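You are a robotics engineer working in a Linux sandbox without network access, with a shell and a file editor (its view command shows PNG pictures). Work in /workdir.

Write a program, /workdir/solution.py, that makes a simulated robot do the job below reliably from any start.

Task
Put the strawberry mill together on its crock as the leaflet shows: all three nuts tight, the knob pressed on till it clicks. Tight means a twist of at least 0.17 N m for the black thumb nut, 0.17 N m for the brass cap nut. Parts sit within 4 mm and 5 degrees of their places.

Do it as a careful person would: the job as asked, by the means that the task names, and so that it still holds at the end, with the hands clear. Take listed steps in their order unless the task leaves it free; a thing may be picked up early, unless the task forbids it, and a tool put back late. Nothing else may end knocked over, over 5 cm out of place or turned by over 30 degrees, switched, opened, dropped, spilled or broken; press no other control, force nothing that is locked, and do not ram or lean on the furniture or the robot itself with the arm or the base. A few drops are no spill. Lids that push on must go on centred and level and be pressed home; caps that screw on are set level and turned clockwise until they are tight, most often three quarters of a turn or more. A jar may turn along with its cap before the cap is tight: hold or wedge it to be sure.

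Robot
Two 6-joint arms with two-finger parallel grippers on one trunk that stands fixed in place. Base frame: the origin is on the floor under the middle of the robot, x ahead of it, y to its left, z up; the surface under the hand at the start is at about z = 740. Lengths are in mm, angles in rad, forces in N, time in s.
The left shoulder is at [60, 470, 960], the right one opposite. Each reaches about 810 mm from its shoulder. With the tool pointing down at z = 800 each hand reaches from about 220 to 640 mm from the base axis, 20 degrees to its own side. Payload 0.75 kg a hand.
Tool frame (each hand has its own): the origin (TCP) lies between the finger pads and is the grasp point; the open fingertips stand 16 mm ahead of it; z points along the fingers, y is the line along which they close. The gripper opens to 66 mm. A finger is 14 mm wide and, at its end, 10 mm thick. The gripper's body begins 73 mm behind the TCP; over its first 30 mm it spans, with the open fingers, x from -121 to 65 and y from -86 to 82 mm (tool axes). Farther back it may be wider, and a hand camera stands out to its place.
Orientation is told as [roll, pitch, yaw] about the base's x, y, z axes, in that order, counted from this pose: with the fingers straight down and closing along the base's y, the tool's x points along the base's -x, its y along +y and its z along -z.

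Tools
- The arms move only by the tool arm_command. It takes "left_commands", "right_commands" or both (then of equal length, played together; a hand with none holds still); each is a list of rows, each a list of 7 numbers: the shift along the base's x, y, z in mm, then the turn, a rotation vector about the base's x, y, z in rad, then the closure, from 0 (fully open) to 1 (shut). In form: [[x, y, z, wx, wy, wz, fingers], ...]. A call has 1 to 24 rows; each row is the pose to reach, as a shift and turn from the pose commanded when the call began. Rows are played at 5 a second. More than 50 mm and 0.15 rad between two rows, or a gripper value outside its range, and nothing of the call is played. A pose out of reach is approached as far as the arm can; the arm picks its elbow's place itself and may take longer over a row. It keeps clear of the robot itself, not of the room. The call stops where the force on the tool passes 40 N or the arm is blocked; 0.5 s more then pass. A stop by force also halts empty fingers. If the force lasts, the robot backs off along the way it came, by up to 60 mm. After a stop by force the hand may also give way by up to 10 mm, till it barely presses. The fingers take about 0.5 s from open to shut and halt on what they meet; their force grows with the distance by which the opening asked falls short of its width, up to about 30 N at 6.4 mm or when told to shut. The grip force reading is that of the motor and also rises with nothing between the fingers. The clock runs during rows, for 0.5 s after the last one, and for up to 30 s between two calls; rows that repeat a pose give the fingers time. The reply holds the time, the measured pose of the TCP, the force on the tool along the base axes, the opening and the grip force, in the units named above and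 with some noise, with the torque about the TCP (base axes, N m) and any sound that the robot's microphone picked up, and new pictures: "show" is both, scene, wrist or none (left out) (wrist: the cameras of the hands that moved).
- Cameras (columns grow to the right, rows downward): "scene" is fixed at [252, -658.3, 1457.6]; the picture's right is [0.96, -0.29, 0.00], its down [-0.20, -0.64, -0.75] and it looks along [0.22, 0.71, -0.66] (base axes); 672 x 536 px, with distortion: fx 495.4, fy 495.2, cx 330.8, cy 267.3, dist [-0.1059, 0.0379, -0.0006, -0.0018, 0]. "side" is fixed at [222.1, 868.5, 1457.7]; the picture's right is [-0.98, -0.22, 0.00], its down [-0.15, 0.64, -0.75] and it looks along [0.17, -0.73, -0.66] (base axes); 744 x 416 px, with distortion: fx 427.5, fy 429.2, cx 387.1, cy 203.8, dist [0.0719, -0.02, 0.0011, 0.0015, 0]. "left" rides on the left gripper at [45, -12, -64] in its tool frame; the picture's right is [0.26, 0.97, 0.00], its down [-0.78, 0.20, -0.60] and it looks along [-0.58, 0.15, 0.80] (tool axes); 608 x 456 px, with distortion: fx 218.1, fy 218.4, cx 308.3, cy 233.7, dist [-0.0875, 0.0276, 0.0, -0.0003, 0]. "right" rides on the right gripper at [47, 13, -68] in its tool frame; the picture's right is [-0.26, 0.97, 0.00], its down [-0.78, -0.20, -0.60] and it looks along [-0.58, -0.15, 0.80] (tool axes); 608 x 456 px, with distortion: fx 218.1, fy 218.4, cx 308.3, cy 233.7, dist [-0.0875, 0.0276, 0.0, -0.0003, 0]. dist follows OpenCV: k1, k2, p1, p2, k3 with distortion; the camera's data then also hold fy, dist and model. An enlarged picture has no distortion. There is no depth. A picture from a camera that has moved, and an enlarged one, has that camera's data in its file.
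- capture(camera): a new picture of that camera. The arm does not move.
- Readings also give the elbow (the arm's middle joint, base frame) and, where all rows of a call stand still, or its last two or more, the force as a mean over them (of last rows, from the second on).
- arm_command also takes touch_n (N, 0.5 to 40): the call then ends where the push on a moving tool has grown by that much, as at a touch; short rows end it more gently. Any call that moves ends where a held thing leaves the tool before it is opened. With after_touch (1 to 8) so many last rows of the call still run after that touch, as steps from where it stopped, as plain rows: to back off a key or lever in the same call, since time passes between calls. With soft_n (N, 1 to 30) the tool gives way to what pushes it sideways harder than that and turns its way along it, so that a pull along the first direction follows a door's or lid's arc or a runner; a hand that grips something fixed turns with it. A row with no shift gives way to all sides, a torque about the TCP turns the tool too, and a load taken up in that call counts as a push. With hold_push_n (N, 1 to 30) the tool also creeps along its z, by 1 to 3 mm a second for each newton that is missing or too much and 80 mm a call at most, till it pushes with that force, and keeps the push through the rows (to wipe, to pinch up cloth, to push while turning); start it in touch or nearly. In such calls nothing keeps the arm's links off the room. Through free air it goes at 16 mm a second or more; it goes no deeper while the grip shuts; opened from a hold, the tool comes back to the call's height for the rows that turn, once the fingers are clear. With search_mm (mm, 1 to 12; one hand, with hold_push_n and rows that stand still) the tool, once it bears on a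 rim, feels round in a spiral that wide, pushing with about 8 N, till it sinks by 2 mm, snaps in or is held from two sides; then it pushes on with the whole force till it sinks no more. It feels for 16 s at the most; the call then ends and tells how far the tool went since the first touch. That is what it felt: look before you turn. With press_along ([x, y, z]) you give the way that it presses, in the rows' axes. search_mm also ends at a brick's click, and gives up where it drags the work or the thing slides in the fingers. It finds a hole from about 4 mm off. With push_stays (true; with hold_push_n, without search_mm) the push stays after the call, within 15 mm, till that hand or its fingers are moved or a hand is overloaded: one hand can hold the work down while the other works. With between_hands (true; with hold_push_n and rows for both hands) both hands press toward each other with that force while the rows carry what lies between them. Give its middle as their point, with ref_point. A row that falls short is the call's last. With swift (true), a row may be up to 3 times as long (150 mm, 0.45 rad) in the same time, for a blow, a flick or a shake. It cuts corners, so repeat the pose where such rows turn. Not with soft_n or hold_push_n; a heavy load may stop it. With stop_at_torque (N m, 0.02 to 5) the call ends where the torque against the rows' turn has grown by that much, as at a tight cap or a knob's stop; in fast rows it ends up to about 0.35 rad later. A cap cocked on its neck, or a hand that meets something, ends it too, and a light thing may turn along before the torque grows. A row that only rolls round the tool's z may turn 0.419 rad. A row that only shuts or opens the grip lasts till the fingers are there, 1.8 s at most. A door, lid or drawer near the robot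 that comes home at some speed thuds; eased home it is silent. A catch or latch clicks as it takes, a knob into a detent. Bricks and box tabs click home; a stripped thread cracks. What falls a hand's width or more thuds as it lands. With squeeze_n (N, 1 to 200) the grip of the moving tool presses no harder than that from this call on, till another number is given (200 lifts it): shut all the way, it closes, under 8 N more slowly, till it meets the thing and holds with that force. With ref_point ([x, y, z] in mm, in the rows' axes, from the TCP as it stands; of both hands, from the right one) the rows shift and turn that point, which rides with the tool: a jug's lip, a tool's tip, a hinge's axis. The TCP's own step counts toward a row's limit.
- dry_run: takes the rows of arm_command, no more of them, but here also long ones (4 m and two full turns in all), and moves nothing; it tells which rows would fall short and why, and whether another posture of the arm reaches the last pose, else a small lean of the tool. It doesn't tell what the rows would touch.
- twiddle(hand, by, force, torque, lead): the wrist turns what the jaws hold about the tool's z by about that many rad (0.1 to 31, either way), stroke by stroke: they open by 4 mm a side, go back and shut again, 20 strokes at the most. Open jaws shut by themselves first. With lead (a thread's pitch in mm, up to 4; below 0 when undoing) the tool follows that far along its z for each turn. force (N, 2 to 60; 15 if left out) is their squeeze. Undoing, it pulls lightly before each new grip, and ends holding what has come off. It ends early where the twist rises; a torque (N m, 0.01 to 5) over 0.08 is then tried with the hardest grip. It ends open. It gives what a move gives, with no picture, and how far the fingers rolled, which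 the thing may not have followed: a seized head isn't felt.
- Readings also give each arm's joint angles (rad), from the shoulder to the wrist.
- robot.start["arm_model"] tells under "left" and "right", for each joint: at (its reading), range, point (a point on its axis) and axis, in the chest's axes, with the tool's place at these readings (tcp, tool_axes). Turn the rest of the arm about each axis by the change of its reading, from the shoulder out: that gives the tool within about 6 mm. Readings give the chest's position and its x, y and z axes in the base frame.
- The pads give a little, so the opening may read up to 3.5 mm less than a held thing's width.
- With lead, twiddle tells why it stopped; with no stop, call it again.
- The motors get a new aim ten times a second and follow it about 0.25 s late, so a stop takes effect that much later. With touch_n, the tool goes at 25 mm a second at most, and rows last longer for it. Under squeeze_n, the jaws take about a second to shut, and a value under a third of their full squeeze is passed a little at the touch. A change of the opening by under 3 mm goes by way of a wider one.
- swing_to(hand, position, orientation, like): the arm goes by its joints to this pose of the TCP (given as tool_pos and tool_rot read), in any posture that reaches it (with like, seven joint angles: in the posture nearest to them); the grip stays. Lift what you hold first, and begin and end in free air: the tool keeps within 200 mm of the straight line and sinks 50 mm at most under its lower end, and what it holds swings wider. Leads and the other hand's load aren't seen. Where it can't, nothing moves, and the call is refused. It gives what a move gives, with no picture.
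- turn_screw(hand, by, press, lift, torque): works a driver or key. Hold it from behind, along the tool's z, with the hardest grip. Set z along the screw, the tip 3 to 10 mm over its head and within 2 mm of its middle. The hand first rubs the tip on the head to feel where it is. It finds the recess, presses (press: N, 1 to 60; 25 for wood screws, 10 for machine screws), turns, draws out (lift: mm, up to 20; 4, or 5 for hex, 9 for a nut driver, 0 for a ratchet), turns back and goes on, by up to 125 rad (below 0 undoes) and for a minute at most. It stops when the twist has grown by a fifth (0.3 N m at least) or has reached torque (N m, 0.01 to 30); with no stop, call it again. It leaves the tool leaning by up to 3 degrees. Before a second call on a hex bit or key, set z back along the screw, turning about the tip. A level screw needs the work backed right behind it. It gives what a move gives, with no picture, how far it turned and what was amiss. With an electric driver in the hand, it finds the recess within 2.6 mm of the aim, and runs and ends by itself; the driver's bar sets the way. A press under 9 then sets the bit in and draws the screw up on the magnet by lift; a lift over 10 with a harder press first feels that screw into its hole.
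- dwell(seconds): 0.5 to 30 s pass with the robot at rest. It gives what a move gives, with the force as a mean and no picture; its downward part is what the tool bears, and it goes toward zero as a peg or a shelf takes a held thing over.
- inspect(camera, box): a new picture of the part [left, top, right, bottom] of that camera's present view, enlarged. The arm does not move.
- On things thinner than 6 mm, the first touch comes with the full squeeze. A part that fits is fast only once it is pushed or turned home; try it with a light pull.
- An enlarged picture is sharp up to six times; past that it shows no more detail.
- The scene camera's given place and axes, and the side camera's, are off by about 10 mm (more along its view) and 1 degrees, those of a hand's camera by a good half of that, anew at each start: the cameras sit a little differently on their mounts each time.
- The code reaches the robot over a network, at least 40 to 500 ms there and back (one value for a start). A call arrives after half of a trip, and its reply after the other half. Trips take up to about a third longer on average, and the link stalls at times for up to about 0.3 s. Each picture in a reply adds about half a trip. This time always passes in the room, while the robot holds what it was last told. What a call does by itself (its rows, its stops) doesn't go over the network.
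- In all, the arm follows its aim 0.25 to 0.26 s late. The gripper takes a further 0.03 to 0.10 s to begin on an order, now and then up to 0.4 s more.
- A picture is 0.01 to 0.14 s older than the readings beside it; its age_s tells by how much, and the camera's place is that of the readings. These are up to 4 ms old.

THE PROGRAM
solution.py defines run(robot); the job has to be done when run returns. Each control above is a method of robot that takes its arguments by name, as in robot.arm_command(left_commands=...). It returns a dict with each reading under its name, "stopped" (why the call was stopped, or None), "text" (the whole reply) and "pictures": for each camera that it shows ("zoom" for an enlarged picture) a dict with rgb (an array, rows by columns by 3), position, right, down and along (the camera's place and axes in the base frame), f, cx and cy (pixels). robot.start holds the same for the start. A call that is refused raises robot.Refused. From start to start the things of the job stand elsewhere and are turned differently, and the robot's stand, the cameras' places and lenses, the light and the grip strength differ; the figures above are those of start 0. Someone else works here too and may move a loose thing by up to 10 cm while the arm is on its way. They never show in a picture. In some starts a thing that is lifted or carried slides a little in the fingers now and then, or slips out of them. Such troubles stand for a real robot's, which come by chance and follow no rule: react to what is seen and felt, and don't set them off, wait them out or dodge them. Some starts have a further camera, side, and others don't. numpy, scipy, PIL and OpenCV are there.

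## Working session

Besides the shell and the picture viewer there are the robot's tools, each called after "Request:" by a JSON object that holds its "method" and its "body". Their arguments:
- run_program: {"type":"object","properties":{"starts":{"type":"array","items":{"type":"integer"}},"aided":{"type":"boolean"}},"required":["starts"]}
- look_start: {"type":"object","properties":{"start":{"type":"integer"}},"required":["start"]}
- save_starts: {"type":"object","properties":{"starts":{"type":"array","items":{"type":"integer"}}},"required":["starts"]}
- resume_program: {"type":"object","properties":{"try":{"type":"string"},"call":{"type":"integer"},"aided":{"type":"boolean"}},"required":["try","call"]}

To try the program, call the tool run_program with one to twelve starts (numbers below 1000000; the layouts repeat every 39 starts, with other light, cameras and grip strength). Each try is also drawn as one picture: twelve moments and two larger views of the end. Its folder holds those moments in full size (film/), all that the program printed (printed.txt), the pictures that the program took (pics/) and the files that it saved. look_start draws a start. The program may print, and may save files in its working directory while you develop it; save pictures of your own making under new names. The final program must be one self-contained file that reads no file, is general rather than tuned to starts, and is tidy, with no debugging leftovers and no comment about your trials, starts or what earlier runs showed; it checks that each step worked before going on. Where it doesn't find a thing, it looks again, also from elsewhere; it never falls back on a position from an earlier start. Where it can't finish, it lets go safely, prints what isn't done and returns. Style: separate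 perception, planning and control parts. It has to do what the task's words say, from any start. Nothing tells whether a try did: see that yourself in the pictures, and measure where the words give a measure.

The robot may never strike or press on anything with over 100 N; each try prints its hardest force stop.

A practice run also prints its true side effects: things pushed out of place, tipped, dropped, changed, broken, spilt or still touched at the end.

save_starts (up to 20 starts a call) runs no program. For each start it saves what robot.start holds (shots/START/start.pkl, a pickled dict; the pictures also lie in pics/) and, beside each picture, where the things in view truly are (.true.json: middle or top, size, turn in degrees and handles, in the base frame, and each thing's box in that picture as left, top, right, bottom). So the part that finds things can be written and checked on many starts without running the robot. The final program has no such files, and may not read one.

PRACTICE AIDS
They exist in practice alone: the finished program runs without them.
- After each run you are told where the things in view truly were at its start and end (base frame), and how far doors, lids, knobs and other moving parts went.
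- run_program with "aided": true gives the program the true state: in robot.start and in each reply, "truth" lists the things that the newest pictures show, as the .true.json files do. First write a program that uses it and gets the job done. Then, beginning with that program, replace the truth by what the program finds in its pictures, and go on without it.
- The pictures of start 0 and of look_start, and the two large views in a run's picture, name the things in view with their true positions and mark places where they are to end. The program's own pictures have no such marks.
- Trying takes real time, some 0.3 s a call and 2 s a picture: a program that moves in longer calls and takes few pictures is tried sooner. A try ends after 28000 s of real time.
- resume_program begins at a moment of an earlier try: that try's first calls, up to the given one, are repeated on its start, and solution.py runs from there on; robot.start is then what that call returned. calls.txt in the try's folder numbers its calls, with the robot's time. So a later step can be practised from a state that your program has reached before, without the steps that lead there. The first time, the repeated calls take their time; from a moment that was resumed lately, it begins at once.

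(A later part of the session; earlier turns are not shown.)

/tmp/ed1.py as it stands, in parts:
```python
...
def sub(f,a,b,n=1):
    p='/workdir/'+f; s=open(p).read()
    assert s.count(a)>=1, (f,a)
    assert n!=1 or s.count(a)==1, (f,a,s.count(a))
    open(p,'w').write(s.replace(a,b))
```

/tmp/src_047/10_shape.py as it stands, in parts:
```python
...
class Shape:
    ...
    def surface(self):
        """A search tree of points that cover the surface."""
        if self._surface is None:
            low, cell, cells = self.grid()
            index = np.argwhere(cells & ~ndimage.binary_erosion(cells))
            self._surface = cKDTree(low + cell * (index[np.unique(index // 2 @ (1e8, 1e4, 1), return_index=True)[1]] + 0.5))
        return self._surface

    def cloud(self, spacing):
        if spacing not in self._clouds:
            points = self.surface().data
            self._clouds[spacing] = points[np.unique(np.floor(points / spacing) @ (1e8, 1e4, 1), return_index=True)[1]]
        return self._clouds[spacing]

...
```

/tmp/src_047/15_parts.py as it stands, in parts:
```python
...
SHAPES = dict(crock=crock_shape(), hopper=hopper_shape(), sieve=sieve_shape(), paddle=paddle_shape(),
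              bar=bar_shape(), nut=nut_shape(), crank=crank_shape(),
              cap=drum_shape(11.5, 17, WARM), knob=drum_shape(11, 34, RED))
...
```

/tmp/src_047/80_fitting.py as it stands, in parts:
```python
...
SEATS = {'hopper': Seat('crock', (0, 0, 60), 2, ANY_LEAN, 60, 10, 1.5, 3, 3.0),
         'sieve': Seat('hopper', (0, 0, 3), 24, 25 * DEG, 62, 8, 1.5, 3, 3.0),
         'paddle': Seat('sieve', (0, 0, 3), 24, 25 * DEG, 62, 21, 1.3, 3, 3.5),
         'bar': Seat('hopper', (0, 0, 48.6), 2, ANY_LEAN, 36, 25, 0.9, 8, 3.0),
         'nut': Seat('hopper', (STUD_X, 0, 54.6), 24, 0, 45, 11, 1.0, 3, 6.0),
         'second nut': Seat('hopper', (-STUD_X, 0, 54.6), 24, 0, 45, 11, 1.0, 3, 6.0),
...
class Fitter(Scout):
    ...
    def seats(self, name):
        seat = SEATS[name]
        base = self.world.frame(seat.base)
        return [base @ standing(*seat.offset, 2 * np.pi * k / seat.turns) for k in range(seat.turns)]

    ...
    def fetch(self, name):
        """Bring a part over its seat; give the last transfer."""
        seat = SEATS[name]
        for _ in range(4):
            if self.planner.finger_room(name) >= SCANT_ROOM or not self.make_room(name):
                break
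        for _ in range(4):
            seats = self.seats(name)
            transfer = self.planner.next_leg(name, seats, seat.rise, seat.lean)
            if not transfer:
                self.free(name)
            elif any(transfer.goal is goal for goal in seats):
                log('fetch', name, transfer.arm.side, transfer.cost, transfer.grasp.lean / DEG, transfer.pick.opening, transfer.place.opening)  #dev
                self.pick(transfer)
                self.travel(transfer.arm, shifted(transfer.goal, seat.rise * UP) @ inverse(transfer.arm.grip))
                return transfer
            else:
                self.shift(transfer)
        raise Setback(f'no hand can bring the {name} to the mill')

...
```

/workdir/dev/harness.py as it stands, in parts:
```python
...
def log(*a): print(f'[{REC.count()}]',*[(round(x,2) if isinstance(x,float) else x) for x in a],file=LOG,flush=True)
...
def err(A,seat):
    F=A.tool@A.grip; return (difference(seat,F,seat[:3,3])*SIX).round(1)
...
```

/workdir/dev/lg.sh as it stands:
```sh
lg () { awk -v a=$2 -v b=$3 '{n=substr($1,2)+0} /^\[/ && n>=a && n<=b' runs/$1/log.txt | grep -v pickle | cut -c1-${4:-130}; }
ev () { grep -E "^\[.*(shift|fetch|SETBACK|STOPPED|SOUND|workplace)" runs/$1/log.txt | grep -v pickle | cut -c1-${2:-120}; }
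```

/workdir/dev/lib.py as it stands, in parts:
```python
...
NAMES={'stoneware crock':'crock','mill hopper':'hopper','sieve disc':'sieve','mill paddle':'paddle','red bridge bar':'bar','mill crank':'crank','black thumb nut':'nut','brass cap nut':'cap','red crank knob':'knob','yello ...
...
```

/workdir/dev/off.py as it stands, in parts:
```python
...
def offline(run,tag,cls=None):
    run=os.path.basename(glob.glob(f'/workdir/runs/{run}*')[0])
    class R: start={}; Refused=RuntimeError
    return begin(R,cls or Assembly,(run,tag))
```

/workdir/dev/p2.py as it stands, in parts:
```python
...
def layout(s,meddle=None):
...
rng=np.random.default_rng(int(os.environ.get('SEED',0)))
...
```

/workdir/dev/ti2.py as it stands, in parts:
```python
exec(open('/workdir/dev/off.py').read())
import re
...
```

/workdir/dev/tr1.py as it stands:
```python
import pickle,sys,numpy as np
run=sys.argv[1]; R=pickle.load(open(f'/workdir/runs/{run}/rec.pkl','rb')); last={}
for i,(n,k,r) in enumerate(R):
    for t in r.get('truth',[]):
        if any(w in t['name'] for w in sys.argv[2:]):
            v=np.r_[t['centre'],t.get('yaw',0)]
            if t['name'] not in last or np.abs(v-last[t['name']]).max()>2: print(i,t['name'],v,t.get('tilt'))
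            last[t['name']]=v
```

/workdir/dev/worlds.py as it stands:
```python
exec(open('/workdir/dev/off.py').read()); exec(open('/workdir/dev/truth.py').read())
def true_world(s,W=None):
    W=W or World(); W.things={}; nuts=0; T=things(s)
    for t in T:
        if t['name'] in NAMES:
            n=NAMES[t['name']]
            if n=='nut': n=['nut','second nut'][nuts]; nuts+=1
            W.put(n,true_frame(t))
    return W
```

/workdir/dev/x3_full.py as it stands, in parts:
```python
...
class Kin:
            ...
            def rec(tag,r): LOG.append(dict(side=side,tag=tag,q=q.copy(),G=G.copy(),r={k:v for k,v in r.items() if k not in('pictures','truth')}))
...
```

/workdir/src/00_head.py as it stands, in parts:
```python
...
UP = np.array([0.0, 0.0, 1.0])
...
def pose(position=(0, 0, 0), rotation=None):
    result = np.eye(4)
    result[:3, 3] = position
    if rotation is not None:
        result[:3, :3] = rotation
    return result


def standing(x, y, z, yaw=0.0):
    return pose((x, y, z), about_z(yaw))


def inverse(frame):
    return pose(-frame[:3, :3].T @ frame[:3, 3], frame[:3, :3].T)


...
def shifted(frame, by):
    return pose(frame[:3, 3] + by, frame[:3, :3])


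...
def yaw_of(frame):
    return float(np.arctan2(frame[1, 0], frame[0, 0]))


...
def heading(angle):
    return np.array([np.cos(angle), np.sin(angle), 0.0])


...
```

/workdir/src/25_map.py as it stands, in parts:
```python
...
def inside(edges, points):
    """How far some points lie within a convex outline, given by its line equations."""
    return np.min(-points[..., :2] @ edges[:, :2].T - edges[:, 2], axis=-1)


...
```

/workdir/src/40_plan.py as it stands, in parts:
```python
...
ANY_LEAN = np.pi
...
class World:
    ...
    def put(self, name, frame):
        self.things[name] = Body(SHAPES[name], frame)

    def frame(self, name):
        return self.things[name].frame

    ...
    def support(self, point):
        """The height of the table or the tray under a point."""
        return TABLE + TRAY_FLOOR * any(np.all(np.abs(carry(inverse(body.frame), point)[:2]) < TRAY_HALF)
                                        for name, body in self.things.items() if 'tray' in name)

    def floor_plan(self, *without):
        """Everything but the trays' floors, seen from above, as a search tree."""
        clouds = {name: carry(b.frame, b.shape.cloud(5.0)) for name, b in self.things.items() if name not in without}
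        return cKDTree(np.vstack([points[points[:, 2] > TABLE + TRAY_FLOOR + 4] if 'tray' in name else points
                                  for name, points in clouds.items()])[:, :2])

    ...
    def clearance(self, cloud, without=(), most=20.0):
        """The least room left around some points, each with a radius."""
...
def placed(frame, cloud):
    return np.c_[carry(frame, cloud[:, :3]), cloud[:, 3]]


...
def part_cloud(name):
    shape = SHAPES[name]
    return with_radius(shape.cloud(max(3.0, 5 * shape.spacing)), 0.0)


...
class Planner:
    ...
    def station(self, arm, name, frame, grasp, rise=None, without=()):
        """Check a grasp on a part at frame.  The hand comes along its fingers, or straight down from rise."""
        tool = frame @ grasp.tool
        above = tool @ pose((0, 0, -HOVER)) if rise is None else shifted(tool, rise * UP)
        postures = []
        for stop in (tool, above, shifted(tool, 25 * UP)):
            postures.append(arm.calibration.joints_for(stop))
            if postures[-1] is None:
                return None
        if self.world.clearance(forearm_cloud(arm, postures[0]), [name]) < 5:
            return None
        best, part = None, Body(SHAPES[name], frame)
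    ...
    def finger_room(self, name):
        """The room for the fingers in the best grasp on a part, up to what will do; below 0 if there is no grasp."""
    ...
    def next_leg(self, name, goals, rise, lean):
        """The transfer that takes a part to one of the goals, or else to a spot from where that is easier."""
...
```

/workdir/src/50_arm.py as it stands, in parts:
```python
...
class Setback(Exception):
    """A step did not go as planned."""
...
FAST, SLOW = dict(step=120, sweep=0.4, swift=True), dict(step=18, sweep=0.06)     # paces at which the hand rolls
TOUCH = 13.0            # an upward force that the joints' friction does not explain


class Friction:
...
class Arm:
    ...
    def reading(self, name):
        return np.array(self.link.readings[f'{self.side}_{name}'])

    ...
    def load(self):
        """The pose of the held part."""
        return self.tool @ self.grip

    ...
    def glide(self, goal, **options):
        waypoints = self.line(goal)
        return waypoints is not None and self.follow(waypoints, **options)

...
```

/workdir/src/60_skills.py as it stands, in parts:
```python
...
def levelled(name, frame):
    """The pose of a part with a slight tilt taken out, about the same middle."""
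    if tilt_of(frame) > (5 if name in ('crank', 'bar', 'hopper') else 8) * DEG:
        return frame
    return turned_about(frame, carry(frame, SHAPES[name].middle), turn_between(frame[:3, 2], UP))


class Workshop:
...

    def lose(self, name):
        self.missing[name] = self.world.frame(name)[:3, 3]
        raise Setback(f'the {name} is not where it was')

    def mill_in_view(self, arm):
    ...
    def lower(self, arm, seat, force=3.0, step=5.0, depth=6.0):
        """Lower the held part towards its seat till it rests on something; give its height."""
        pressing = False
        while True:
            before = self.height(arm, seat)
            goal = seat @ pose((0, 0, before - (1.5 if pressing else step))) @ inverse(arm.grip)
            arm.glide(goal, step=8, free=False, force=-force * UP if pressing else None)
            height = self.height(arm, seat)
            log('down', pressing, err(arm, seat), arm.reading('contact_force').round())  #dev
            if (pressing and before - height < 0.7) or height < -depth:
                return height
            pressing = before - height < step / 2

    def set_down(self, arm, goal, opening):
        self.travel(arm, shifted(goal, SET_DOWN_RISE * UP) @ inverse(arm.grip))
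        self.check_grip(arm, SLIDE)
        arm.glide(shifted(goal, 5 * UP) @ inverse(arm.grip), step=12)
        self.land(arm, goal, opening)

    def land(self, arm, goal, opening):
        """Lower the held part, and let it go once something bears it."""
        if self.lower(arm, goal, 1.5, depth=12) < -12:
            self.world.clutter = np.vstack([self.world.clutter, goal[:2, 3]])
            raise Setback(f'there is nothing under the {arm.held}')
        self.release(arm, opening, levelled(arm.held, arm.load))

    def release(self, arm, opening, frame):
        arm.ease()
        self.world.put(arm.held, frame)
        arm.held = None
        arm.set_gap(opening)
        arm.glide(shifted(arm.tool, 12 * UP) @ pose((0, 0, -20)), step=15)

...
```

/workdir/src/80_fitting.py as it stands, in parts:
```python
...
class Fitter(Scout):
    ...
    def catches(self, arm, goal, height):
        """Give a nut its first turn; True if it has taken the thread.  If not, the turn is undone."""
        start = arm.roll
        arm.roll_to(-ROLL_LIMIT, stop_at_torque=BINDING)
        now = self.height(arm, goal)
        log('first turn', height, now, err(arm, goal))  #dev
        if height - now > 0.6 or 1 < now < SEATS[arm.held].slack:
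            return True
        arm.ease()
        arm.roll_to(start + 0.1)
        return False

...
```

```bash
cd /workdir; source dev/lg.sh; lg 048_start49 805 885 170 | grep -v "at 14\|at 0"; python - <<'E'
import pickle
R=pickle.load(open('/workdir/runs/048_start49/rec.pkl','rb')); last=None
for i in range(838,872):
    n,k,r=R[i]; t=[(x['centre'],x.get('yaw'),x.get('tilt')) for x in r.get('truth',[]) if x['name'] in('brass cap nut','mill crank')]
    print(i,n,r.get('right_finger_gap'),r.get('right_contact_force'),t if t!=last else ''); last=t
E
```

```text
[805] hover [-0.  -0.5 19.5  0.   0.   0.2]
[806] locate crank 0.64 400 [-0.1  0.5 -0.6 -0.  -0.1 -0.1] 0.15
[806] grip 18.0 [-23.72  -0.09  17.47] [ 0.1 -0.1]
[807] locate paddle 0.78 45 [-0.2  0.  -0.1  0.   0.   0.1] 0.17
[809] hover [ 0.2 -0.2 11.5  0.2 -0.2  0. ]
[810] down False [-0.4  0.1  6.9 -0.1 -0.1  0.2] [-6. -6.  1.]
[811] down False [ 0.6 -0.6  2.5 -0.1 -0.1  0. ] [1. 1. 3.]
[812] down False [-0.1 -0.4 -0.9 -0.1  0.2 -0. ] [-2. -4.  4.]
[813] down False [ 0.3 -0.2 -1.  -0.1  0.1  0. ] [-2. -3.  7.]
[814] down True [ 0.3 -0.1 -2.5 -0.  -0.   0.1] [6. 4. 9.]
[815] down True [ 0.3 -0.1 -2.6  0.1 -0.1  0.1] [6. 3. 9.]
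[815] lowered crank -2.62
[821] locate hopper 0.54 347 [ 0.1  0.3 -0.  -0.1  0.  -1.2] 0.33
[821] locate crank 0.69 400 [-1.9 -1.5 -1.6  3.8 -4.6  1.3] 0.88
[821] seated crank 0.54 0.69 [ 1.89 -0.9   1.25] 5.99 1.36 [('crank', [461.0, -140.0, 867.0], -130.0, 8, [849.0, 885.0])]
[821] checkpoint cra t 1287.7 cpu 107 MB 284 00:55
[821] fetch cap right 0.33 0.0 45 45
[824] locate cap 0.75 400 [-0.1 -0.4  0.2  0.5  0.2 -0. ] 0.2
[826] locate cap 0.78 400 [-0.2  0.1  0.1  0.3  0.2 -0. ] 0.12
[834] shut 22.3 23
[836] locate cap 0.64 390 [ 0.5 -0.2  0.1  0.5  0.1 -0. ] 0.11
[836] grip 22.3 [-0.09  0.04 22.45] [ 0.4 -0.5]
[840] locate cap 0.55 380 [ 0.1  0.3  0.   1.2  0.1 -0. ] 0.12
[840] grip 22.3 [-0.33  0.33 22.57] [ 0.2 -1.2]
[840] vantage 0.47 [0. 0. 0.]
[842] locate hopper+bar 0.49 259 [ 0.1  0.1 -0.3  0.  -0.3  1.3] 0.24
[843] hover [-0.7  0.9 41.1  0.2  0.1  0.2]
[845] locate thread 0.56 177 [-1.2 -0.7 -0.5  0.   0.   0. ] 0.04
[848] locate thread 0.41 177 [-0.5 -0.2  0.1 -0.   0.  -0. ] 0.04
[848] sighted [-0.95 -0.5  -1.14]
[849] locate cap 0.57 381 [ 0.   0.1  0.  -0.  -0.1  0. ] 0.05
[849] grip 22.3 [-0.3   0.32 22.53] [-0.6  3.5]
[852] hover [-0.6 -0.6 13.2 -0.6  0.5  0.1]
[853] locate cap 0.56 381 [ 0.3  0.8  0.3  0.2 -0.2  0. ] 0.06
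[853] grip 22.3 [-0.05  0.34 22.32] [0.3 0.4]
[856] hover [ 0.2  0.2 11.4  0.3 -0.4 -0.1]
[857] down False [ 1.   1.5 11.6  0.6 -0.6 -0.1] [-3. -2. -1.]
[858] down True [-0.1 -0.7 11.8 -0.  -0.2  0. ] [-8. -7. -1.]
[858] lowered cap 11.78
[860] first turn 11.78 7.93 [ 3.2 -0.7  7.9  0.6 -0.7 38.3]
[865] locate crank 0.43 280 [-4.   0.8 -1.4  1.3 -4.   0.1] 0.52
[865] crank 0.43 -129.4 [('crank', [460.0, -140.0, 867.0], -131.0, 8, [849.0, 885.0]), ('cap', [511.0, -119.0, 866.0], -90.0, 90, [851.0, 881.0])]
[867] locate cap 0.15 400 [ 4.6  3.  -1.9 -0.2  0.1  0. ] 0.14
[868] locate cap 0.16 400 [  2.6   3.9 -13.4  -0.1  -0.4  -0. ] 0.11
[868] SETBACK cap the cap is not where it was 
[875] locate cap 0.27 381 [ 25.4  -4.5  -3.9  -4.3 -15.2  18.9] 0.35
[882] locate cap 0.15 366 [  7.4  16.7   4.7   0.6   2.3 113.5] 0.12
[884] locate cap 0.11 337 [-2.6 -4.3  2.6  0.7 -0.7  2.2] 0.18
838 arm_command 22.3 [-11.5, -9.7, -3.6] [([461.0, -140.0, 867.0], -130.0, 8), ([479.0, -118.0, 939.0], 122.0, 1)]
839 arm_command 22.3 [8.0, 6.3, 2.3] [([461.0, -140.0, 867.0], -130.0, 8), ([480.0, -117.0, 918.0], 122.0, 1)]
840 inspect None None 
841 arm_command 22.3 [-10.5, -9.2, -3.3] [([461.0, -140.0, 867.0], -130.0, 8), ([480.0, -118.0, 919.0], 122.0, 1)]
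842 inspect None None 
843 arm_command 22.3 [-13.1, -11.7, -4.1] [([461.0, -140.0, 867.0], -130.0, 8), ([480.0, -117.0, 916.0], 122.0, 2)]
844 arm_command 22.3 [-10.1, -8.9, -2.1] [([461.0, -140.0, 867.0], -130.0, 8), ([480.0, -117.0, 916.0], 117.0, 2)]
845 inspect None None 
846 arm_command 22.3 [-3.1, -3.0, 0.6] [([461.0, -140.0, 867.0], -130.0, 8), ([479.0, -117.0, 915.0], -71.0, 2)]
847 arm_command 22.3 [-10.4, -9.3, -3.6] [([461.0, -140.0, 867.0], -130.0, 8), ([479.0, -116.0, 915.0], -66.0, 2)]
848 inspect None None 
849 inspect None None 
850 arm_command 22.3 [13.8, 11.8, -0.4] [([461.0, -140.0, 867.0], -130.0, 8), ([480.0, -117.0, 885.0], -66.0, 1)]
851 arm_command 22.3 [-0.2, -1.2, -4.6] [([461.0, -140.0, 867.0], -130.0, 8), ([478.0, -119.0, 886.0], -66.0, 1)]
852 arm_command 22.3 [1.4, 2.2, -3.0] [([461.0, -140.0, 867.0], -130.0, 8), ([479.0, -118.0, 886.0], -66.0, 1)]
853 inspect None None 
854 arm_command 22.3 [13.7, 11.0, 0.8] [([461.0, -140.0, 867.0], -130.0, 8), ([480.0, -117.0, 888.0], -66.0, 2)]
855 arm_command 22.3 [-3.4, -4.7, -0.5] [([461.0, -140.0, 867.0], -130.0, 8), ([477.0, -120.0, 884.0], -66.0, 1)]
856 arm_command 22.3 [4.1, 4.7, -2.9] [([461.0, -140.0, 867.0], -130.0, 8), ([479.0, -118.0, 885.0], -66.0, 1)]
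857 arm_command 22.3 [-3.0, -1.8, -1.1] [([461.0, -140.0, 867.0], -130.0, 8), ([480.0, -116.0, 885.0], -66.0, 2)]
858 arm_command 22.3 [-8.1, -7.0, -0.9] [([461.0, -140.0, 867.0], -130.0, 8), ([479.0, -119.0, 885.0], -66.0, 1)]
859 arm_command 22.3 [-12.8, -9.5, -1.5] [([461.0, -140.0, 867.0], -130.0, 8), ([480.0, -120.0, 885.0], 120.0, 1)]
860 arm_command 22.3 [0.1, -0.4, -0.1] [([461.0, -140.0, 867.0], -131.0, 8), ([482.0, -119.0, 881.0], -28.0, 2)]
861 arm_command 22.3 [-7.9, -4.9, -2.8] [([460.0, -140.0, 867.0], -131.0, 8), ([482.0, -119.0, 884.0], -28.0, 2)]
862 arm_command 39.1 [-6.0, -4.9, -2.8] [([460.0, -140.0, 867.0], -131.0, 8), ([511.0, -119.0, 866.0], -90.0, 90)]
863 arm_command 39.1 [-10.7, -9.1, -2.7] 
864 arm_command 39.1 [3.2, 3.6, 0.0] 
865 inspect None None 
866 arm_command 39.1 [3.0, 2.5, -1.4] 
867 inspect None None 
868 inspect None None 
869 arm_command 39.1 [3.3, 2.9, -1.1] 
870 arm_command 39.1 [2.2, 2.9, -0.8] 
871 arm_command 39.1 [-0.5, -0.5, -4.9] 
```

```bash
cd /workdir; awk '$1>=854 && $1<=861' runs/048_start49/moves.txt | cut -c1-230; python - <<'E'
import re,glob,numpy as np
S={}
for run in sorted(glob.glob('/workdir/runs/04[1578]_*')):
    txt=open(run+'/log.txt').read()
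    for m in re.finditer(r'^\[\d+\] down \w+ \[([^\]]*)\] \[([^\]]*)\]\n\[(\d+)\] lowered ([a-z ]+) ([-\d.]+)\n(?:.*STOPPED.*\n)?(?:\[\d+\] first turn [-\d.]+ ([-\d.]+) \[([^\]]*)\])?',txt,re.M):
        S.setdefault(m[4].split()[-1],[]).append((float(m[5]),float(m[6] or 'nan'),float(m[2].split()[2]),np.hypot(*np.array((m[7] or m[1]).split(),float)[:2]).round(1).item(),run[14:],m[3]))
for n,v in S.items():
    a=np.array([x[:4] for x in v]); print(n,len(v)); 
    for k,l in enumerate(('height','after turn','fz','lateral')):
        if not np.isnan(a[:,k]).all(): print('   ',l,np.nanpercentile(a[:,k],[0,5,25,50,75,95,100]).round(1))
    if n in('nut','cap'): print('    drop',np.percentile(a[:,0]-a[:,1],[0,5,25,50,75,95,100]).round(1))
    for x in sorted(v)[::-1][:6 if n in('nut','cap') else 3]: print('      ',x)
E
```

```text
854 r F 1 want   -1.4   -7.5   22.3    2.1  -23.6   -1.1 | miss   -0.7   -7.0   -1.7    3.8    0.2   -3.4 | lead   -3.7   -5.9    8.0   -1.0   -1.4   -1.0 | band    4.1   10.1    7.1    1.5    1.2    2.9
855 r F 1 want    0.7    7.0    1.7   -3.8   -0.2    3.4 | miss    0.2   -7.3   12.6   -1.5   -1.4   -2.7 | lead    3.9   15.4   -1.5   -0.4    1.4    4.7 | band    4.1   10.8    7.0    1.5    1.2    3.1
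856 r F 1 want    0.0    0.0    0.0    1.3  -11.1    2.2 | miss    0.4   -1.0    1.1   -0.5   -2.3    2.2 | lead   -0.4    1.0   -1.1    1.8    0.5    1.5 | band    4.1   10.8    7.0    1.5    1.2    3.0
857 r c 1 want   -0.5   10.7   -6.2    0.8    4.8   -2.0 | miss    0.4  -10.3    5.0    1.5  -10.1    1.1 | lead   -4.5   21.1  -12.0   -0.0   11.3   -4.1 | band    4.1   10.8    7.0    1.5    1.2    3.0
858 r c 1 want   -0.4    8.5  -10.6   -1.5   17.5   -0.9 | miss    0.4   -6.6    6.4   -2.9   -3.0    0.5 | lead   -4.5   23.6   -9.3    0.3    4.8   -3.4 | band    4.1   10.8    7.0    1.5    1.2    3.0
861 r c 1 want    0.0    0.0    0.0    0.0    0.0    0.0 | miss   -0.5   -2.3   -4.0    4.1    6.6    1.2 | lead    0.5    2.3    4.0   -4.1   -6.6   -1.2 | band    4.1   10.8    7.0    1.5    1.2    3.0
hopper 50
    height [-1.4 -0.9 -0.3 -0.   0.5  2.6  4.4]
    fz [ 0.  3.  5.  7.  8. 12. 13.]
    lateral [0.2 0.4 0.9 1.1 1.5 2.1 2.7]
       (4.45, nan, 4.0, 1.6, '048_start63', '204')
       (4.11, nan, 8.0, 2.2, '048_start63', '192')
       (3.91, nan, 4.0, 2.7, '048_start55', '181')
sieve 45
    height [-0.2 -0.   0.2  0.3  0.4  0.7  1.1]
    fz [ 2.  5.  7.  9. 10. 12. 13.]
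    lateral [0.1 0.4 0.9 1.1 1.4 1.7 2.3]
       (1.12, nan, 7.0, 0.6, '048_start80', '311')
       (0.83, nan, 10.0, 1.0, '047_start52', '164')
       (0.7, nan, 7.0, 1.2, '045_start50', '166')
paddle 45
    height [-1.4 -1.  -0.7 -0.5 -0.2  0.8  0.8]
    fz [ 6.  6.  8.  9. 10. 12. 13.]
    lateral [0.1 0.3 0.8 1.3 1.6 2.5 2.6]
       (0.82, nan, 8.0, 1.4, '047_start56', '230')
       (0.79, nan, 10.0, 1.5, '047_start41', '226')
       (0.79, nan, 7.0, 1.6, '045_start22', '250')
bar 56
    height [-0.2 -0.1  0.3  0.8  1.3  8.8 17.2]
    fz [ 9.  10.  12.  13.5 14.  16.  17. ]
    lateral [0.  0.2 0.5 0.8 1.1 1.6 2.6]
       (17.24, nan, 14.0, 2.6, '047_start43', '287')
       (15.03, nan, 14.0, 0.9, '045_start27', '265')
       (8.83, nan, 13.0, 0.8, '041_start39', '344')
nut 83
    height [ 4.8  5.1  5.7  6.3  7.4  9.5 10.7]
    after turn [ 3.1  3.4  4.3  4.8  5.5  6.9 10.3]
    fz [ 0.   5.   8.   9.  10.5 12.  14. ]
    lateral [0.  0.1 0.5 0.9 1.3 2.7 4.8]
    drop [0.4 0.9 1.1 1.4 2.2 3.2 3.5]
       (10.67, 10.27, 5.0, 4.8, '041_start26', '346')
       (10.48, 7.84, 6.0, 1.4, '045_start39', '410')
       (9.94, 6.86, 0.0, 1.1, '045_start48', '421')
       (9.79, 6.24, 8.0, 1.5, '041_start39', '647')
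       (9.55, 7.76, 10.0, 2.1, '045_start22', '553')
       (9.48, 6.41, 8.0, 0.8, '045_start60', '579')
crank 82
    height [-4.4 -2.6 -1.3  2.4  6.3  7.6 12.9]
    fz [ 2.  3.  5.  6.  8. 10. 13.]
    lateral [0.1 0.2 0.4 0.7 1.1 1.6 1.9]
       (12.94, nan, 10.0, 1.9, '041_start53', '658')
       (11.43, nan, 10.0, 1.3, '041_start53', '670')
       (7.97, nan, 6.0, 1.2, '041_start46', '669')
cap 40
    height [ 4.5  5.   5.5  6.   6.6  9.4 11.8]
    after turn [2.9 3.7 4.2 4.7 5.2 6.9 8.6]
    fz [-1.   6.   7.   9.  10.2 12.  12. ]
    lateral [0.3 0.4 0.5 0.8 1.2 1.9 3.3]
    drop [0.5 0.8 1.  1.2 1.6 2.6 3.8]
       (11.78, 7.93, -1.0, 3.3, '048_start49', '858')
       (9.65, 8.55, 7.0, 0.9, '047_start61', '793')
       (9.35, 6.88, 9.0, 0.9, '045_start39', '772')
       (8.18, 5.56, 9.0, 0.9, '047_start56', '729')
       (7.83, 4.64, 7.0, 0.4, '041_start25', '758')
       (7.71, 6.65, 10.0, 0.7, '041_start39', '872')
knob 39
    height [-2.8 -2.5 -1.4 -0.9 -0.4  0.   1. ]
    fz [ 5.  6.  7.  8. 10. 12. 14.]
    lateral [0.  0.1 0.6 0.9 1.4 1.7 1.8]
       (0.98, nan, 6.0, 1.4, '045_start64', '925')
       (0.35, nan, 9.0, 0.7, '047_start56', '959')
       (-0.01, nan, 8.0, 0.5, '047_start52', '989')
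```

```bash
cd /workdir; source dev/lg.sh; lg 048_start80 0 215 120 | head -70; grep candidates runs/048_start80/log.txt | head -12; python dev/tr1.py 048_start80 crock | head -4
```

```text
[27] locate crock 0.63 400 [ -1.1   3.7  -3.4   0.4   1.7 -76.5] 5.3
[29] locate crock 0.63 400 [-0.4  0.3 -0.2  0.2 -0.3  0.2] 1.14
[31] locate hopper 0.8 400 [-3.5 -4.7  1.  -0.  -0.2 73.1] 4.42
[33] locate hopper 0.72 400 [ 1.   0.4  0.2  0.  -0.1  0. ] 0.74
[35] locate hopper 0.77 400 [-0.4 -0.1 -0.1  0.2 -0.2  0. ] 0.27
[38] locate hopper 0.68 400 [ 1.2 -0.4  0.1  0.   0.  -0.2] 0.23
[41] locate hopper 0.81 400 [ 0.3 -0.1 -0.2  0.3 -0.1  0. ] 0.21
[44] locate crock 0.56 400 [-5.3  5.6  6.3  0.9 -1.1  2. ] 0.86
[46] locate crock 0.2 400 [-19.7  48.5  15.6   2.6   6.7  19.8] 1.04
[53] locate crock 0.11 400 [ 39.5  10.7  25.7   1.3  -3.8 -86.3] 5.58
[83] locate crock 0.11 400 [-27.1  12.9 -33.7   8.8  12.8  86.6] 4.82
[85] locate crock 0.13 400 [ 55.1  -6.6  18.1   4.9   2.6 -88.1] 5.28
[111] locate crock 0.09 400 [ 44.7  14.9  -2.9   7.5  -1.9 -85.4] 4.88
[113] locate crock 0.04 400 [-14.6  18.3 -43.8   7.4   4.5  82.4] 5.09
[113] SETBACK hopper the crock is not to be found 
[147] locate crock 0.64 400 [ -5.6  -1.8  -3.1   0.3   1.8 -77.4] 4.7
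[149] locate crock 0.64 400 [-0.4 -0.3 -0.4  0.2 -0.2  0.2] 1.18
[151] locate hopper 0.8 400 [-3.1 -3.4  0.7 -0.2 -0.1 72.7] 4.58
[153] locate hopper 0.73 400 [ 0.7  1.2  0.9  0.1 -0.1  0.1] 0.7
[155] locate hopper 0.78 400 [-0.2  1.  -0.1  0.3 -0.2 -0. ] 0.23
[158] locate hopper 0.67 400 [ 0.5 -0.2 -0.2  0.1  0.1 -0.3] 0.29
[161] locate hopper 0.81 400 [-0.4 -0.5 -0.2  0.3 -0.1  0. ] 0.25
[164] locate crock 0.56 400 [-3.4  3.1  7.2  0.6 -1.5  1.3] 0.88
[166] locate crock 0.6 400 [-0.1 -0.2 -1.5 -0.   0.   0.2] 1.0
[168] locate bar 0.67 400 [ -0.  -21.1  -1.7   1.3   0.6   2.1] 3.85
[170] locate bar 0.54 400 [-1.  -1.2 -0.7 -0.1  0.2 -0.1] 0.64
[172] locate bar 0.43 400 [-1.   1.6  0.3  0.6  0.4  0.2] 0.2
[175] locate bar 0.57 400 [-0.7 -0.5  0.1  0.6  0.5 -0.1] 0.28
[178] locate bar 0.66 400 [-0.2  0.2 -0.5  0.5 -0.2  0. ] 0.21
[180] misfits [1, 1, 1, 1, 1, 2, 1, 1, 1, 1, 1, 1, 1, 1] {'crock': ('crock', 0), 'hopper': ('hopper', 2), 'bar': ('bar',
[182] locate sieve 0.77 400 [ 0.6  1.   1.4 -0.2  0.2 -0.8] 0.17
[184] locate paddle 0.59 400 [  1.9  -0.7  -0.8  -0.    0.1 -43.8] 0.47
[187] locate knob 0.66 400 [ 0.5 -0.8 -0.4 -0.1 -0.   2.2] 0.17
[190] locate cap 0.75 374 [ 0.4  0.9 -1.2  0.4  0.  -1.6] 0.11
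[192] locate nut 0.77 268 [ 0.2 -1.7  0.2 -0.3  0.1  0.2] 0.16
[194] locate nut 0.78 260 [ 1.  -0.3  0.4 -0.3  0.2  4.4] 0.11
[197] locate crank 0.6 400 [ 3.7  8.6  3.6  8.2 17.5 59.9] 1.98
[197] world {'leaflet': [670.0, 190.0, 740.0], 'crock': [542.0, 213.0, 740.0], 'hopper': [538.0, 477.0, 744.0], 'bar': [
[197] checkpoint map t 421.5 cpu 86 MB 266 00:36
[197] workplace [394. 220.] -66.79 2.06 now 8.91 0.01
[197] shift paddle left 0.07 [420. 450. 744.]
[201] locate paddle 0.57 400 [-0.2  0.2 -0.2  0.2  0.1  0.1] 0.2
[202] at 14 [-0.8  0.1  1.5 -0.2 -0.2 -0. ]
[203] locate paddle 0.53 400 [ 0.2  0.2  0.2  0.3 -0.1 -0.1] 0.19
[209] at 0 [ 0.4 -0.4  0.1 -0.1 -0.3  0.1]
[210] shut 11.0 12
[212] locate paddle 0.48 400 [-0.4  0.  -0.1 -0.5 -0.3  0.8] 0.28
[212] grip 11.0 [ 0.4  -0.3  47.55] [0.1 0.2]
[215] locate paddle 0.48 400 [ 0.2 -0.1  0.3 -0.2  0.6 -0.8] 0.28
[215] grip 11.0 [ 0.36 -0.32 47.31] [0.6 0. ]
candidates crock [1.06 0.52 0.43] [[545.0, 157.5], [795.0, 457.5], [510.0, 475.0]]
candidates hopper [0.67 0.36 0.29] [[542.5, 485.0], [292.5, 275.0], [385.0, 552.5]]
candidates crock [0.6] [[402.5, 75.0]]
candidates crock [0.62 0.62] [[817.5, -130.0], [317.5, 42.5]]
candidates crock [0.85 0.68] [[365.0, 17.5], [850.0, -267.5]]
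candidates crock [1.1  0.59] [[542.5, 225.0], [645.0, 492.5]]
candidates hopper [0.69 0.36 0.29] [[542.5, 482.5], [292.5, 272.5], [387.5, 550.0]]
candidates bar [1.1] [[437.5, -67.5]]
candidates sieve [1.11 0.34 0.26] [[367.5, 535.0], [272.5, -177.5], [312.5, 227.5]]
candidates paddle [0.93 0.34 0.21] [[310.0, 230.0], [882.5, -72.5], [312.5, -202.5]]
candidates knob [0.96] [[522.5, -40.0]]
candidates cap [0.9  0.31] [[410.0, 57.5], [720.0, 615.0]]
0 stoneware crock [545. 156. 795. 105.] 0
45 stoneware crock [539. 218. 795. 104.] 0
232 stoneware crock [531. 223. 796. 106.] 0
233 stoneware crock [506. 223. 796. 107.] 0
```

```bash
cd /workdir; source dev/lg.sh; ev 048_start79 110 | grep -v workplace; python dev/tr1.py 048_start79 tray;  ev 048_start82 110 | grep -B1 -A1 SETBACK
```

```text
[75] shift paddle right 0.1 [ 400. -370.  744.]
[78] SETBACK hopper the paddle is not where it was 
[89] shift nut right 4.98 [ 400. -370.  744.]
[112] shift paddle left 0.28 [350.  40. 740.]
[163] fetch hopper left 0.96 24.0 27.8 27.8
[194] fetch sieve left 1.32 24.0 33 33
[234] fetch paddle right 0.19 12.0 34 34
[287] fetch bar right 0.15 0.0 48 48
[330] fetch nut right 0.18 0.0 47 47
[356] SETBACK nut the nut sits askew in the fingers 
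[376] fetch nut right 0.18 0.0 47 47
[519] STOPPED arm_command stopped in row 6 (right hand): the torque grew by the amount asked; the commanded po
[528] fetch second nut right 0.25 0.0 47 47
[678] shift crank right 3.45 [ 400. -370.  744.]
[700] fetch crank right 0.15 0.0 42.2 42.2
[712] SETBACK crank the crank is not in the fingers 
[713] STOPPED arm_command stopped in row 1 (right hand): the held thing left the tool; the commanded pose is n
[728] fetch crank right 0.55 -24.0 42.2 42.2
[796] shift cap right 0.98 [ 400. -370.  744.]
[817] fetch cap right 0.11 0.0 45 45
[1020] fetch knob right 0.12 0.0 36 44
[1055] SOUND heard: snap
0 yellow hopper tray [498. 320. 749. -84.] 0
0 yellow crank tray [ 505. -305.  748.  -90.] 0
100 yellow crank tray [ 506. -301.  748.  -92.] 0
101 yellow crank tray [ 502. -300.  748.  -92.] 0
[140] fetch sieve left 0.2 0.0 33 33
[143] SETBACK sieve the sieve is not where it was 
[153] fetch sieve left 0.08 0.0 33 33
```

```bash
cd /workdir; python - <<'E'
exec(open('/tmp/ed1.py').read())
P='src/40_plan.py'; S='src/60_skills.py'
sub(P,'''    def floor_plan(self, *without):''','''    def grounded(self, name, frame):
        """A part's pose, lifted if it was measured to lie deeper than what bears it."""
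        lowest = frame[2, 3] + np.min(SHAPES[name].edges[:, :3] @ frame[2, :3])
        return shifted(frame, max(self.support(frame[:3, 3]) - lowest, 0) * UP)

    def floor_plan(self, *without):''')
sub(P,'''        tool = frame @ grasp.tool
        above = tool @ pose''','''        frame = frame if name in ('crock', 'paddle') else self.world.grounded(name, frame)
        tool = frame @ grasp.tool
        above = tool @ pose''')
sub(S,'''        pressing = False
        while True:
            before = self.height(arm, seat)
            goal = seat @ pose((0, 0, before - (1.5 if pressing else step))) @ inverse(arm.grip)
            arm.glide(goal, step=8, free=False, force=-force * UP if pressing else None)
            height = self.height(arm, seat)
            log('down', pressing, err(arm, seat), arm.reading('contact_force').round())  #dev
            if (pressing and before - height < 0.7) or height < -depth:
                return height
            pressing = before - height < step / 2
''','''        push = 0.0
        while True:
            before = self.height(arm, seat)
            goal = seat @ pose((0, 0, before - (1.5 if push else step))) @ inverse(arm.grip)
            arm.glide(goal, step=8, free=False, force=-push * UP)
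            height, felt = self.height(arm, seat), arm.reading('contact_force')[2]
            log('down', push, err(arm, seat), arm.reading('contact_force').round())  #dev
            if height < -depth or (height < 0 and felt > TOUCH):
                return height
            if before - height > step / 2:
                push = 0.0
            elif not push or before - height > 0.7:
                push = force
            elif felt > BEARING or push > force + 4:
                return height
            else:
                push += 2.5     # what halts the hand may be a sticking joint
''')
sub('src/50_arm.py','''TOUCH = 13.0            # an upward force that the joints' friction does not explain
''','''TOUCH = 13.0            # an upward force that the joints' friction does not explain
BEARING = 4.0           # the least upward force that is read when a lowered part has come to rest
''')
sub(S,"arm.glide(shifted(goal, 5 * UP) @ inverse(arm.grip), step=12)","arm.glide(shifted(goal, 9 * UP) @ inverse(arm.grip), step=12)")
sub(S,'''        if self.lower(arm, goal, 1.5, depth=12) < -12:
''','''        if self.lower(arm, goal, 1.5, depth=12) < -12 and arm.reading('contact_force')[2] < TOUCH:
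''')
sub(S,'''        self.release(arm, opening, levelled(arm.held, arm.load))
''','''        self.release(arm, opening, self.world.grounded(arm.held, levelled(arm.held, arm.load)))
''')
sub('src/80_fitting.py',"if height - now > 0.6 or 1 < now < SEATS[arm.held].slack:","if 0.6 < height - now < 3.3 or 1 < now < SEATS[arm.held].slack:")
E
python - <<'E'
exec(open('/workdir/dev/lib.py').read())
for n in ('crock','hopper','sieve','paddle','bar','nut','cap','knob','crank'): print(n,SHAPES[n].edges[:,2].min(),SHAPES[n].surface().mins[2],len(SHAPES[n].edges))
import re,os
for run in sorted(glob.glob('/workdir/runs/0[34]*')):
    try: txt=open(run+'/log.txt').read()
    except: continue
    for m in re.finditer(r'^\[(\d+)\] STOPPED.*left the tool',txt,re.M):
        c=int(m[1]); part=re.findall(r'^\[\d+\] (?:fetch|shift) (?:second )?(\w+)',txt[:m.start()],re.M)
        try: R=pickle.load(open(run+'/rec.pkl','rb'))
        except: continue
        if not part or len(R)<c+3: continue
        def T(lo,hi):
            for i in range(hi,lo,-1):
                if i>=len(R): continue
                t=[(x['centre'],x.get('tilt')) for x in R[i][2].get('truth',[]) if NAMES.get(x['name'])==part[-1]]
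                if t: return t
        side='left' if 'left_commands' in R[c][1] else 'right'
        print(run[14:],c,part[-1],'tool',R[c][2].get(side+'_tool_pos'),'after',T(c,c+3))
E
```

```text
crock 102.8 0.5 779
hopper 2.9 0.5 1284
sieve 0.0 0.75 784
paddle 3.0 0.75 746
bar 0.0 0.75 1090
nut 4.4 0.75 337
cap 0.5 0.75 425
knob 0.5 0.75 401
crank 0.0 0.75 723
040_start11 906 cap tool [391.1, 213.5, 882.5] after [([383.0, 203.0, 874.0], 1)]
040_start11 981 cap tool [410.5, 203.9, 883.0] after [([402.0, 193.0, 874.0], 1)]
040_start11 1055 cap tool [432.7, 193.9, 881.1] after [([424.0, 183.0, 874.0], 2)]
040_start12 882 crank tool [307.7, -39.1, 784.3] after [([308.0, -33.0, 753.0], 0)]
040_start12 930 crank tool [303.8, -33.1, 783.9] after [([302.0, -32.0, 753.0], 0)]
040_start12 1071 cap tool [283.4, -2.8, 783.3] after [([284.0, -32.0, 748.0], 0)]
040_start16 793 cap tool [312.2, 497.6, 1009.8] after [([683.0, -396.0, 752.0], 0)]
040_start21 876 cap tool [327.8, 92.8, 885.9] after [([315.0, 101.0, 874.0], 1)]
040_start22 627 nut tool [302.0, 270.6, 874.7] after [([302.0, 241.0, 862.0], 0), ([201.0, 101.0, 862.0], 0)]
041_start16 715 crank tool [407.1, -505.1, 806.1] after [([399.0, -515.0, 753.0], 0)]
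041_start22 162 hopper tool [433.5, 165.7, 989.0] after [([337.0, 183.0, 831.0], 0)]
047_start45 795 cap tool [313.2, 499.9, 1016.3] after [([332.0, -350.0, 748.0], 0)]
047_start58 119 hopper tool [401.1, 166.2, 959.8] after [([376.0, 157.0, 831.0], 0)]
047_start58 270 bar tool [470.3, -147.1, 805.4] after [([481.0, -187.0, 759.0], 0)]
047_start61 119 hopper tool [536.3, 346.4, 832.3] after [([524.0, 427.0, 775.0], 0)]
048_start79 713 crank tool [316.4, 493.9, 1018.3] after [([429.0, -369.0, 757.0], 0)]
```

```bash
cd /workdir; sed -n 1,187p src/10_shape.py | grep -n -A14 "def cloud\|def surface"; python - <<'E'
exec(open('/tmp/ed1.py').read())
P='src/40_plan.py'
sub(P,'''        lowest = frame[2, 3] + np.min(SHAPES[name].edges[:, :3] @ frame[2, :3])
''','''        points = SHAPES[name].cloud(5.0)
        lowest = frame[2, 3] + np.min(points @ frame[2, :3]) - points[:, 2].min()
''')
sub(P,"frame = frame if name in ('crock', 'paddle') else self.world.grounded(name, frame)","frame = self.world.grounded(name, frame)")
E
cat > dev/p3.py <<'E'
exec(open('/workdir/dev/off.py').read())
job=offline('048_start65','pad'); job.world.put('bar',standing(358,-64,738.1,np.pi/2)); t=time.time()
print(job.planner.finger_room('bar')); tr=job.planner.next_leg('bar',job.seats('bar'),36,ANY_LEAN); print(tr and (tr.arm.side,tr.cost),time.time()-t)
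job=offline('048_start81','nut'); job.world.put('second nut',standing(350,-370,737.6,0)); t=time.time()
print(job.planner.finger_room('second nut')); tr=job.planner.next_leg('second nut',job.seats('second nut'),45,0); print(tr and (tr.arm.side,tr.cost),time.time()-t)
E
python dev/p3.py
```

```text
128:    def surface(self):
129-        """A search tree of points that cover the surface."""
130-        if self._surface is None:
131-            low, cell, cells = self.grid()
132-            index = np.argwhere(cells & ~ndimage.binary_erosion(cells))
133-            self._surface = cKDTree(low + cell * (index[np.unique(index // 2 @ (1e8, 1e4, 1), return_index=True)[1]] + 0.5))
134-        return self._surface
135-
136:    def cloud(self, spacing):
137-        if spacing not in self._clouds:
138-            points = self.surface().data
139-            self._clouds[spacing] = points[np.unique(np.floor(points / spacing) @ (1e8, 1e4, 1), return_index=True)[1]]
140-        return self._clouds[spacing]
141-
142-    def contains(self, points):
143-        low, cell, cells = self.grid()
144-        index = np.clip(((points - low) / cell).astype(int), 0, np.array(cells.shape) - 1)
145-        return cells[index[..., 0], index[..., 1], index[..., 2]]
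146-
147-    def hides(self, points, eye):
148-        """Which of the points this body hides from eye (all in its own frame)."""
149-        low, cell, cells = self.grid()
150-        high = low + cell * np.array(cells.shape)
6.0
('left', np.float64(0.7121375700368926)) 0.7114498615264893
7.0
('right', np.float64(0.15287334988639717)) 0.3872659206390381
```

```bash
cd /workdir; cat dev/p2.py; ls dev shots 2>/dev/null | tr '\n' ' ' | cut -c1-1500
```

```text
exec(open('/workdir/dev/worlds.py').read())
job=offline('039_start4','hop'); W=job.world; PL=job.planner
for A in job.arms: A.calibration.errors[:]=0
def log(*a): pass
ORDER=list(SEATS); OUT=[]
def at(A,tool): A.joints=A.calibration.joints_for(tool)
def rest(A):
    o=0.1*np.sign(A.shoulder[1]); at(A,pose(A.shoulder + 260 * heading(o) + 50 * UP, pointing(o, 0.1)))
def pick(T):
    A=T.arm; rest(A); job.link.readings[A.side+'_finger_gap']=T.pick.opening
    OUT.append(f'{T.name[:3]}:{A.side[0]}{T.grasp.lean/DEG:.0f}/{T.cost:.1f}'+'!in'*(PL.route(A,T.pick.above) is None))
    W.things.pop(T.name); at(A,shifted(T.pick.tool,25*UP)); A.held=T.name; A.grip=inverse(T.grasp.tool); job.link.readings[A.side+'_finger_gap']=T.grasp.width
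def travel(A,goal):
    if PL.route(A,goal) is None: OUT.append('!out')
def shift(T): pick(T); travel(T.arm,shifted(T.goal,25*UP)@T.grasp.tool); T.arm.held=None; W.put(T.name,T.goal)
def drag(T): W.move(job.mill,T.goal@inverse(W.frame('crock'))); OUT.append(f'->{T.goal[:2,3].round().astype(int).tolist()}{yaw_of(T.goal)/DEG:.0f}')
def nudge(T): OUT.append(f'nudge:{T.name[:3]}{T.grasp.lean/DEG:.0f}'); W.put(T.name,T.goal)
job.nudge=nudge
job.pick,job.travel,job.shift,job.drag=pick,travel,shift,drag
def layout(s,meddle=None):
    true_world(s,W); t=time.process_time(); job.mill=['crock']; job.undone=list(ORDER); OUT.clear()
    if 'right tray' not in W.things: return
    x=W.frame('right tray')[0,3]; fx=250 if x<470 else 300 if x<520 else 335 if x<570 else 400
    W.table=np.array([[-1,0,fx],[0,-1,W.frame('right tray')[1,3]-200],[0,1,-800.],[1,0,-1000]])
    for n in ORDER:
        C=W.frame('crock'); OUT.append('|')
        try:
            if n not in W.things: raise Setback('unseen')
            if n=='hopper' or PL.awkwardness(C[:2,3],yaw_of(C),[n])>3.5: job.arrange()
            if meddle: meddle(n)
            T=job.fetch(n); T.arm.held=None; W.put(n,job.seats(n)[0] if n=='hopper' else T.goal)
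        except Setback as e: OUT.append(f'!!{n} {e}'); W.put(n,job.seats(n)[0])
        job.mill.append(n); job.undone.remove(n)
        if n=='cap':
            A=PL.nearest(W.frame('cap')[:3,3]); bar=W.frame('bar'); y=yaw_of(bar)+np.pi*(bar[:3,0]@(A.shoulder-bar[:3,3])<0); W.put('crank',standing(*W.frame('crank')[:3,3],y))
    print(s,*OUT,'t%.0f'%(time.process_time()-t),flush=True)
rng=np.random.default_rng(int(os.environ.get('SEED',0)))
def beside_mill(n):
    if n in ('second nut','crank','knob','paddle'):
        for _ in range(200):
            p=W.frame('crock')[:3,3]+rng.uniform(85,140)*heading(rng.uniform(-1.6,1.6)); F=standing(*p[:2],W.support(p),rng.uniform(0,6.3))
            if W.clearance(placed(shifted(F,6*UP),part_cloud(n)),[n])>5.5: W.put(n,F); return
for s in sys.argv[1:]: layout(int(s.rstrip('m')),beside_mill if 'm' in s else None)
dev: b1.py b2.py b3.py b4.py b5.py b6.py build.sh c1.py c2.py cal.pkl cal0.pkl cal10.pkl ce1.py d0.py d1.py d2.py d3.py d4.py e1.py e10.py e11.py e12.py e13.py e14.py e15.py e16.py e2.py e3.py e4.py e5.py e6.py e7.py e8.py e9.py f1.py f2.py f3.py f4.py f5.py f6.py fr1.py fr2.py fr3.py fr4.py fr5.py fr6.py fr7.py fr8.py g1.py g2.py g3.py g4.py geo.py h1.py harness.py help.py hop.pkl k1.py k2.py l2.py l3.py lay.py lg.sh lib.py m.py main.py mont.py mv.py o1.py off.py ortho.py p1.py p2.py p3.py p4.py pc1.py picks.py plan.py q.py q2.py q3.py r1.py rec.py s1.py s2.py showlog.py t1.py t2.py t3.py t4.py tb1.py tb2.py ti1.py ti2.py tr1.py tr2.py trays.py truth.py tw1.py tw2.py v.sh worlds.py x1.py x2.py x3_full.py x4.py x5.py x6.py x7.py x8.py xlib.py  shots: 0 1 10 11 12 13 14 15 16 17 18 19 2 20 21 22 23 24 25 26 27 3 4 5 6 7 8 9 
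```

```bash
cd /workdir; python - <<'E'
exec(open('/tmp/ed1.py').read())
sub('src/60_skills.py','''    def lose(self, name):
        self.missing[name] = self.world.frame(name)[:3, 3]
        raise Setback(f'the {name} is not where it was')
''','''    def lose(self, name, trouble='is not where it was'):
        """Give up the step, and have the part looked for anew."""
        self.missing[name] = self.world.frame(name)[:3, 3]
        raise Setback(f'the {name} {trouble}')
''')
sub('src/80_fitting.py',"        raise Setback(f'no hand can bring the {name} to the mill')","        self.lose(name, 'lies where no hand can take it')")
s=open('dev/p2.py').read()
s=s.replace("for s in sys.argv[1:]: layout(int(s.rstrip('m')),beside_mill if 'm' in s else None)",'''def anywhere(n):
    if rng.random()<0.5:
        for _ in range(200):
            p=W.frame(n)[:3,3]+rng.uniform(40,110)*heading(rng.uniform(0,6.3)); F=standing(*p[:2],W.support(p),yaw_of(W.frame(n))+rng.uniform(-.5,.5))
            cl=placed(shifted(F,6*UP),part_cloud(n))
            if W.clearance(cl,[n])>5.5 and inside(W.table,cl[:,:3]).min()>2: W.put(n,F); OUT.append('*'); return
for s in sys.argv[1:]: layout(int(s.rstrip('mr')),beside_mill if 'm' in s else anywhere if 'r' in s else None)''')
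s=s.replace("W.table=np.array([[-1,0,fx]","fx=round(x-205 if x<590 else 400,-1); W.table=np.array([[-1,0,fx]").replace("job=offline('039_start4','hop')","job=offline('048_start55','hop')").replace("true_world(s,W);","true_world(s,W); W.clutter=np.zeros((0,2));")
open('dev/p2.py','w').write(s)
E
(OMP_NUM_THREADS=1 python dev/p2.py $(seq 0 27) > /tmp/p2a.txt 2>&1 &  OMP_NUM_THREADS=1 python dev/p2.py $(seq -f '%gr' 0 27) > /tmp/p2b.txt 2>&1; wait); wc -l /tmp/p2?.txt; grep -h '!\|Error' /tmp/p2?.txt | cut -c1-400
```

```text
Still running in the background as job /tmp/bash_jobs.1000/8787cfc59c30 (pid 8676).
```

```bash
cd /workdir; wc -l /tmp/p2?.txt; grep -h '!\|Error' /tmp/p2?.txt | cut -c1-400; awk '{print $1,$NF}' /tmp/p2a.txt /tmp/p2b.txt | tr '\n' ';'
```

```text
   27 /tmp/p2a.txt
   27 /tmp/p2b.txt
   54 total
4 | ->[354, 180]113 * hop:l0/0.1 | * sie:l0/0.1 | * pad:l0/0.1 | * cra:r0/0.2 !!bar the bar lies where no hand can take it | nut:r35/2.2 nut:l0/0.1 | sec:r12/0.6 sec:l0/0.1 | cra:l0/0.2 | cap:r0/0.3 cap:l0/0.1 | kno:r0/0.1 kno:l0/0.1 t19
7 | pad:l0/0.1 ->[434, 212]104 hop:l0/0.2 | sie:l0/0.1 | * pad:l0/0.1 | bar:r12/0.4 bar:l12/0.5 | * nut:r12/0.6 nut:l0/0.1 | * sec:l12/4.3 sec:l0/0.1 | * !!crank the crank lies where no hand can take it | * cap:r24/0.8 cap:l0/0.1 | * kno:r12/0.7 kno:l0/0.1 t16
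14 | ->[434, -148]-20 hop:l0/0.3 hop:l12/0.6 hop:r24/1.1 | * sie:l12/0.3 sie:r12/0.6 | * pad:r12/0.2 | bar:r0/0.1 | * nut:r0/0.3 | * !!second nut the second nut lies where no hand can take it | cra:r0/0.2 | * cap:r0/0.1 | kno:r35/1.8 kno:r0/0.1 t14
19 | ->[362, 164]-179 * hop:l0/0.1 | sie:l0/0.1 | pad:l24/1.1 | * !!bar the bar lies where no hand can take it | * nut:r0/0.1 nut:l0/0.1 | sec:r0/0.2 sec:l0/0.1 | cra:r0/2.7 cra:l12/0.2 | * cap:r0/0.2 cap:l0/0.1 | * kno:r12/0.2 kno:l0/0.1 t26
0 t14;1 t49;2 t24;3 t46;4 t15;5 t16;6 t36;7 t18;8 t14;9 t16;10 t25;11 t21;12 t18;13 t14;14 t15;15 t22;16 t16;17 t13;18 t14;19 t24;20 t39;21 t15;22 t13;23 t14;25 t18;26 t31;27 t14;0 t14;1 t50;2 t29;3 t11;4 t19;5 t14;6 t40;7 t16;8 t13;9 t17;10 t31;11 t17;12 t19;13 t14;14 t14;15 t18;16 t16;17 t13;18 t15;19 t26;20 t22;21 t15;22 t13;23 t15;25 t31;26 t38;27 t15;
```

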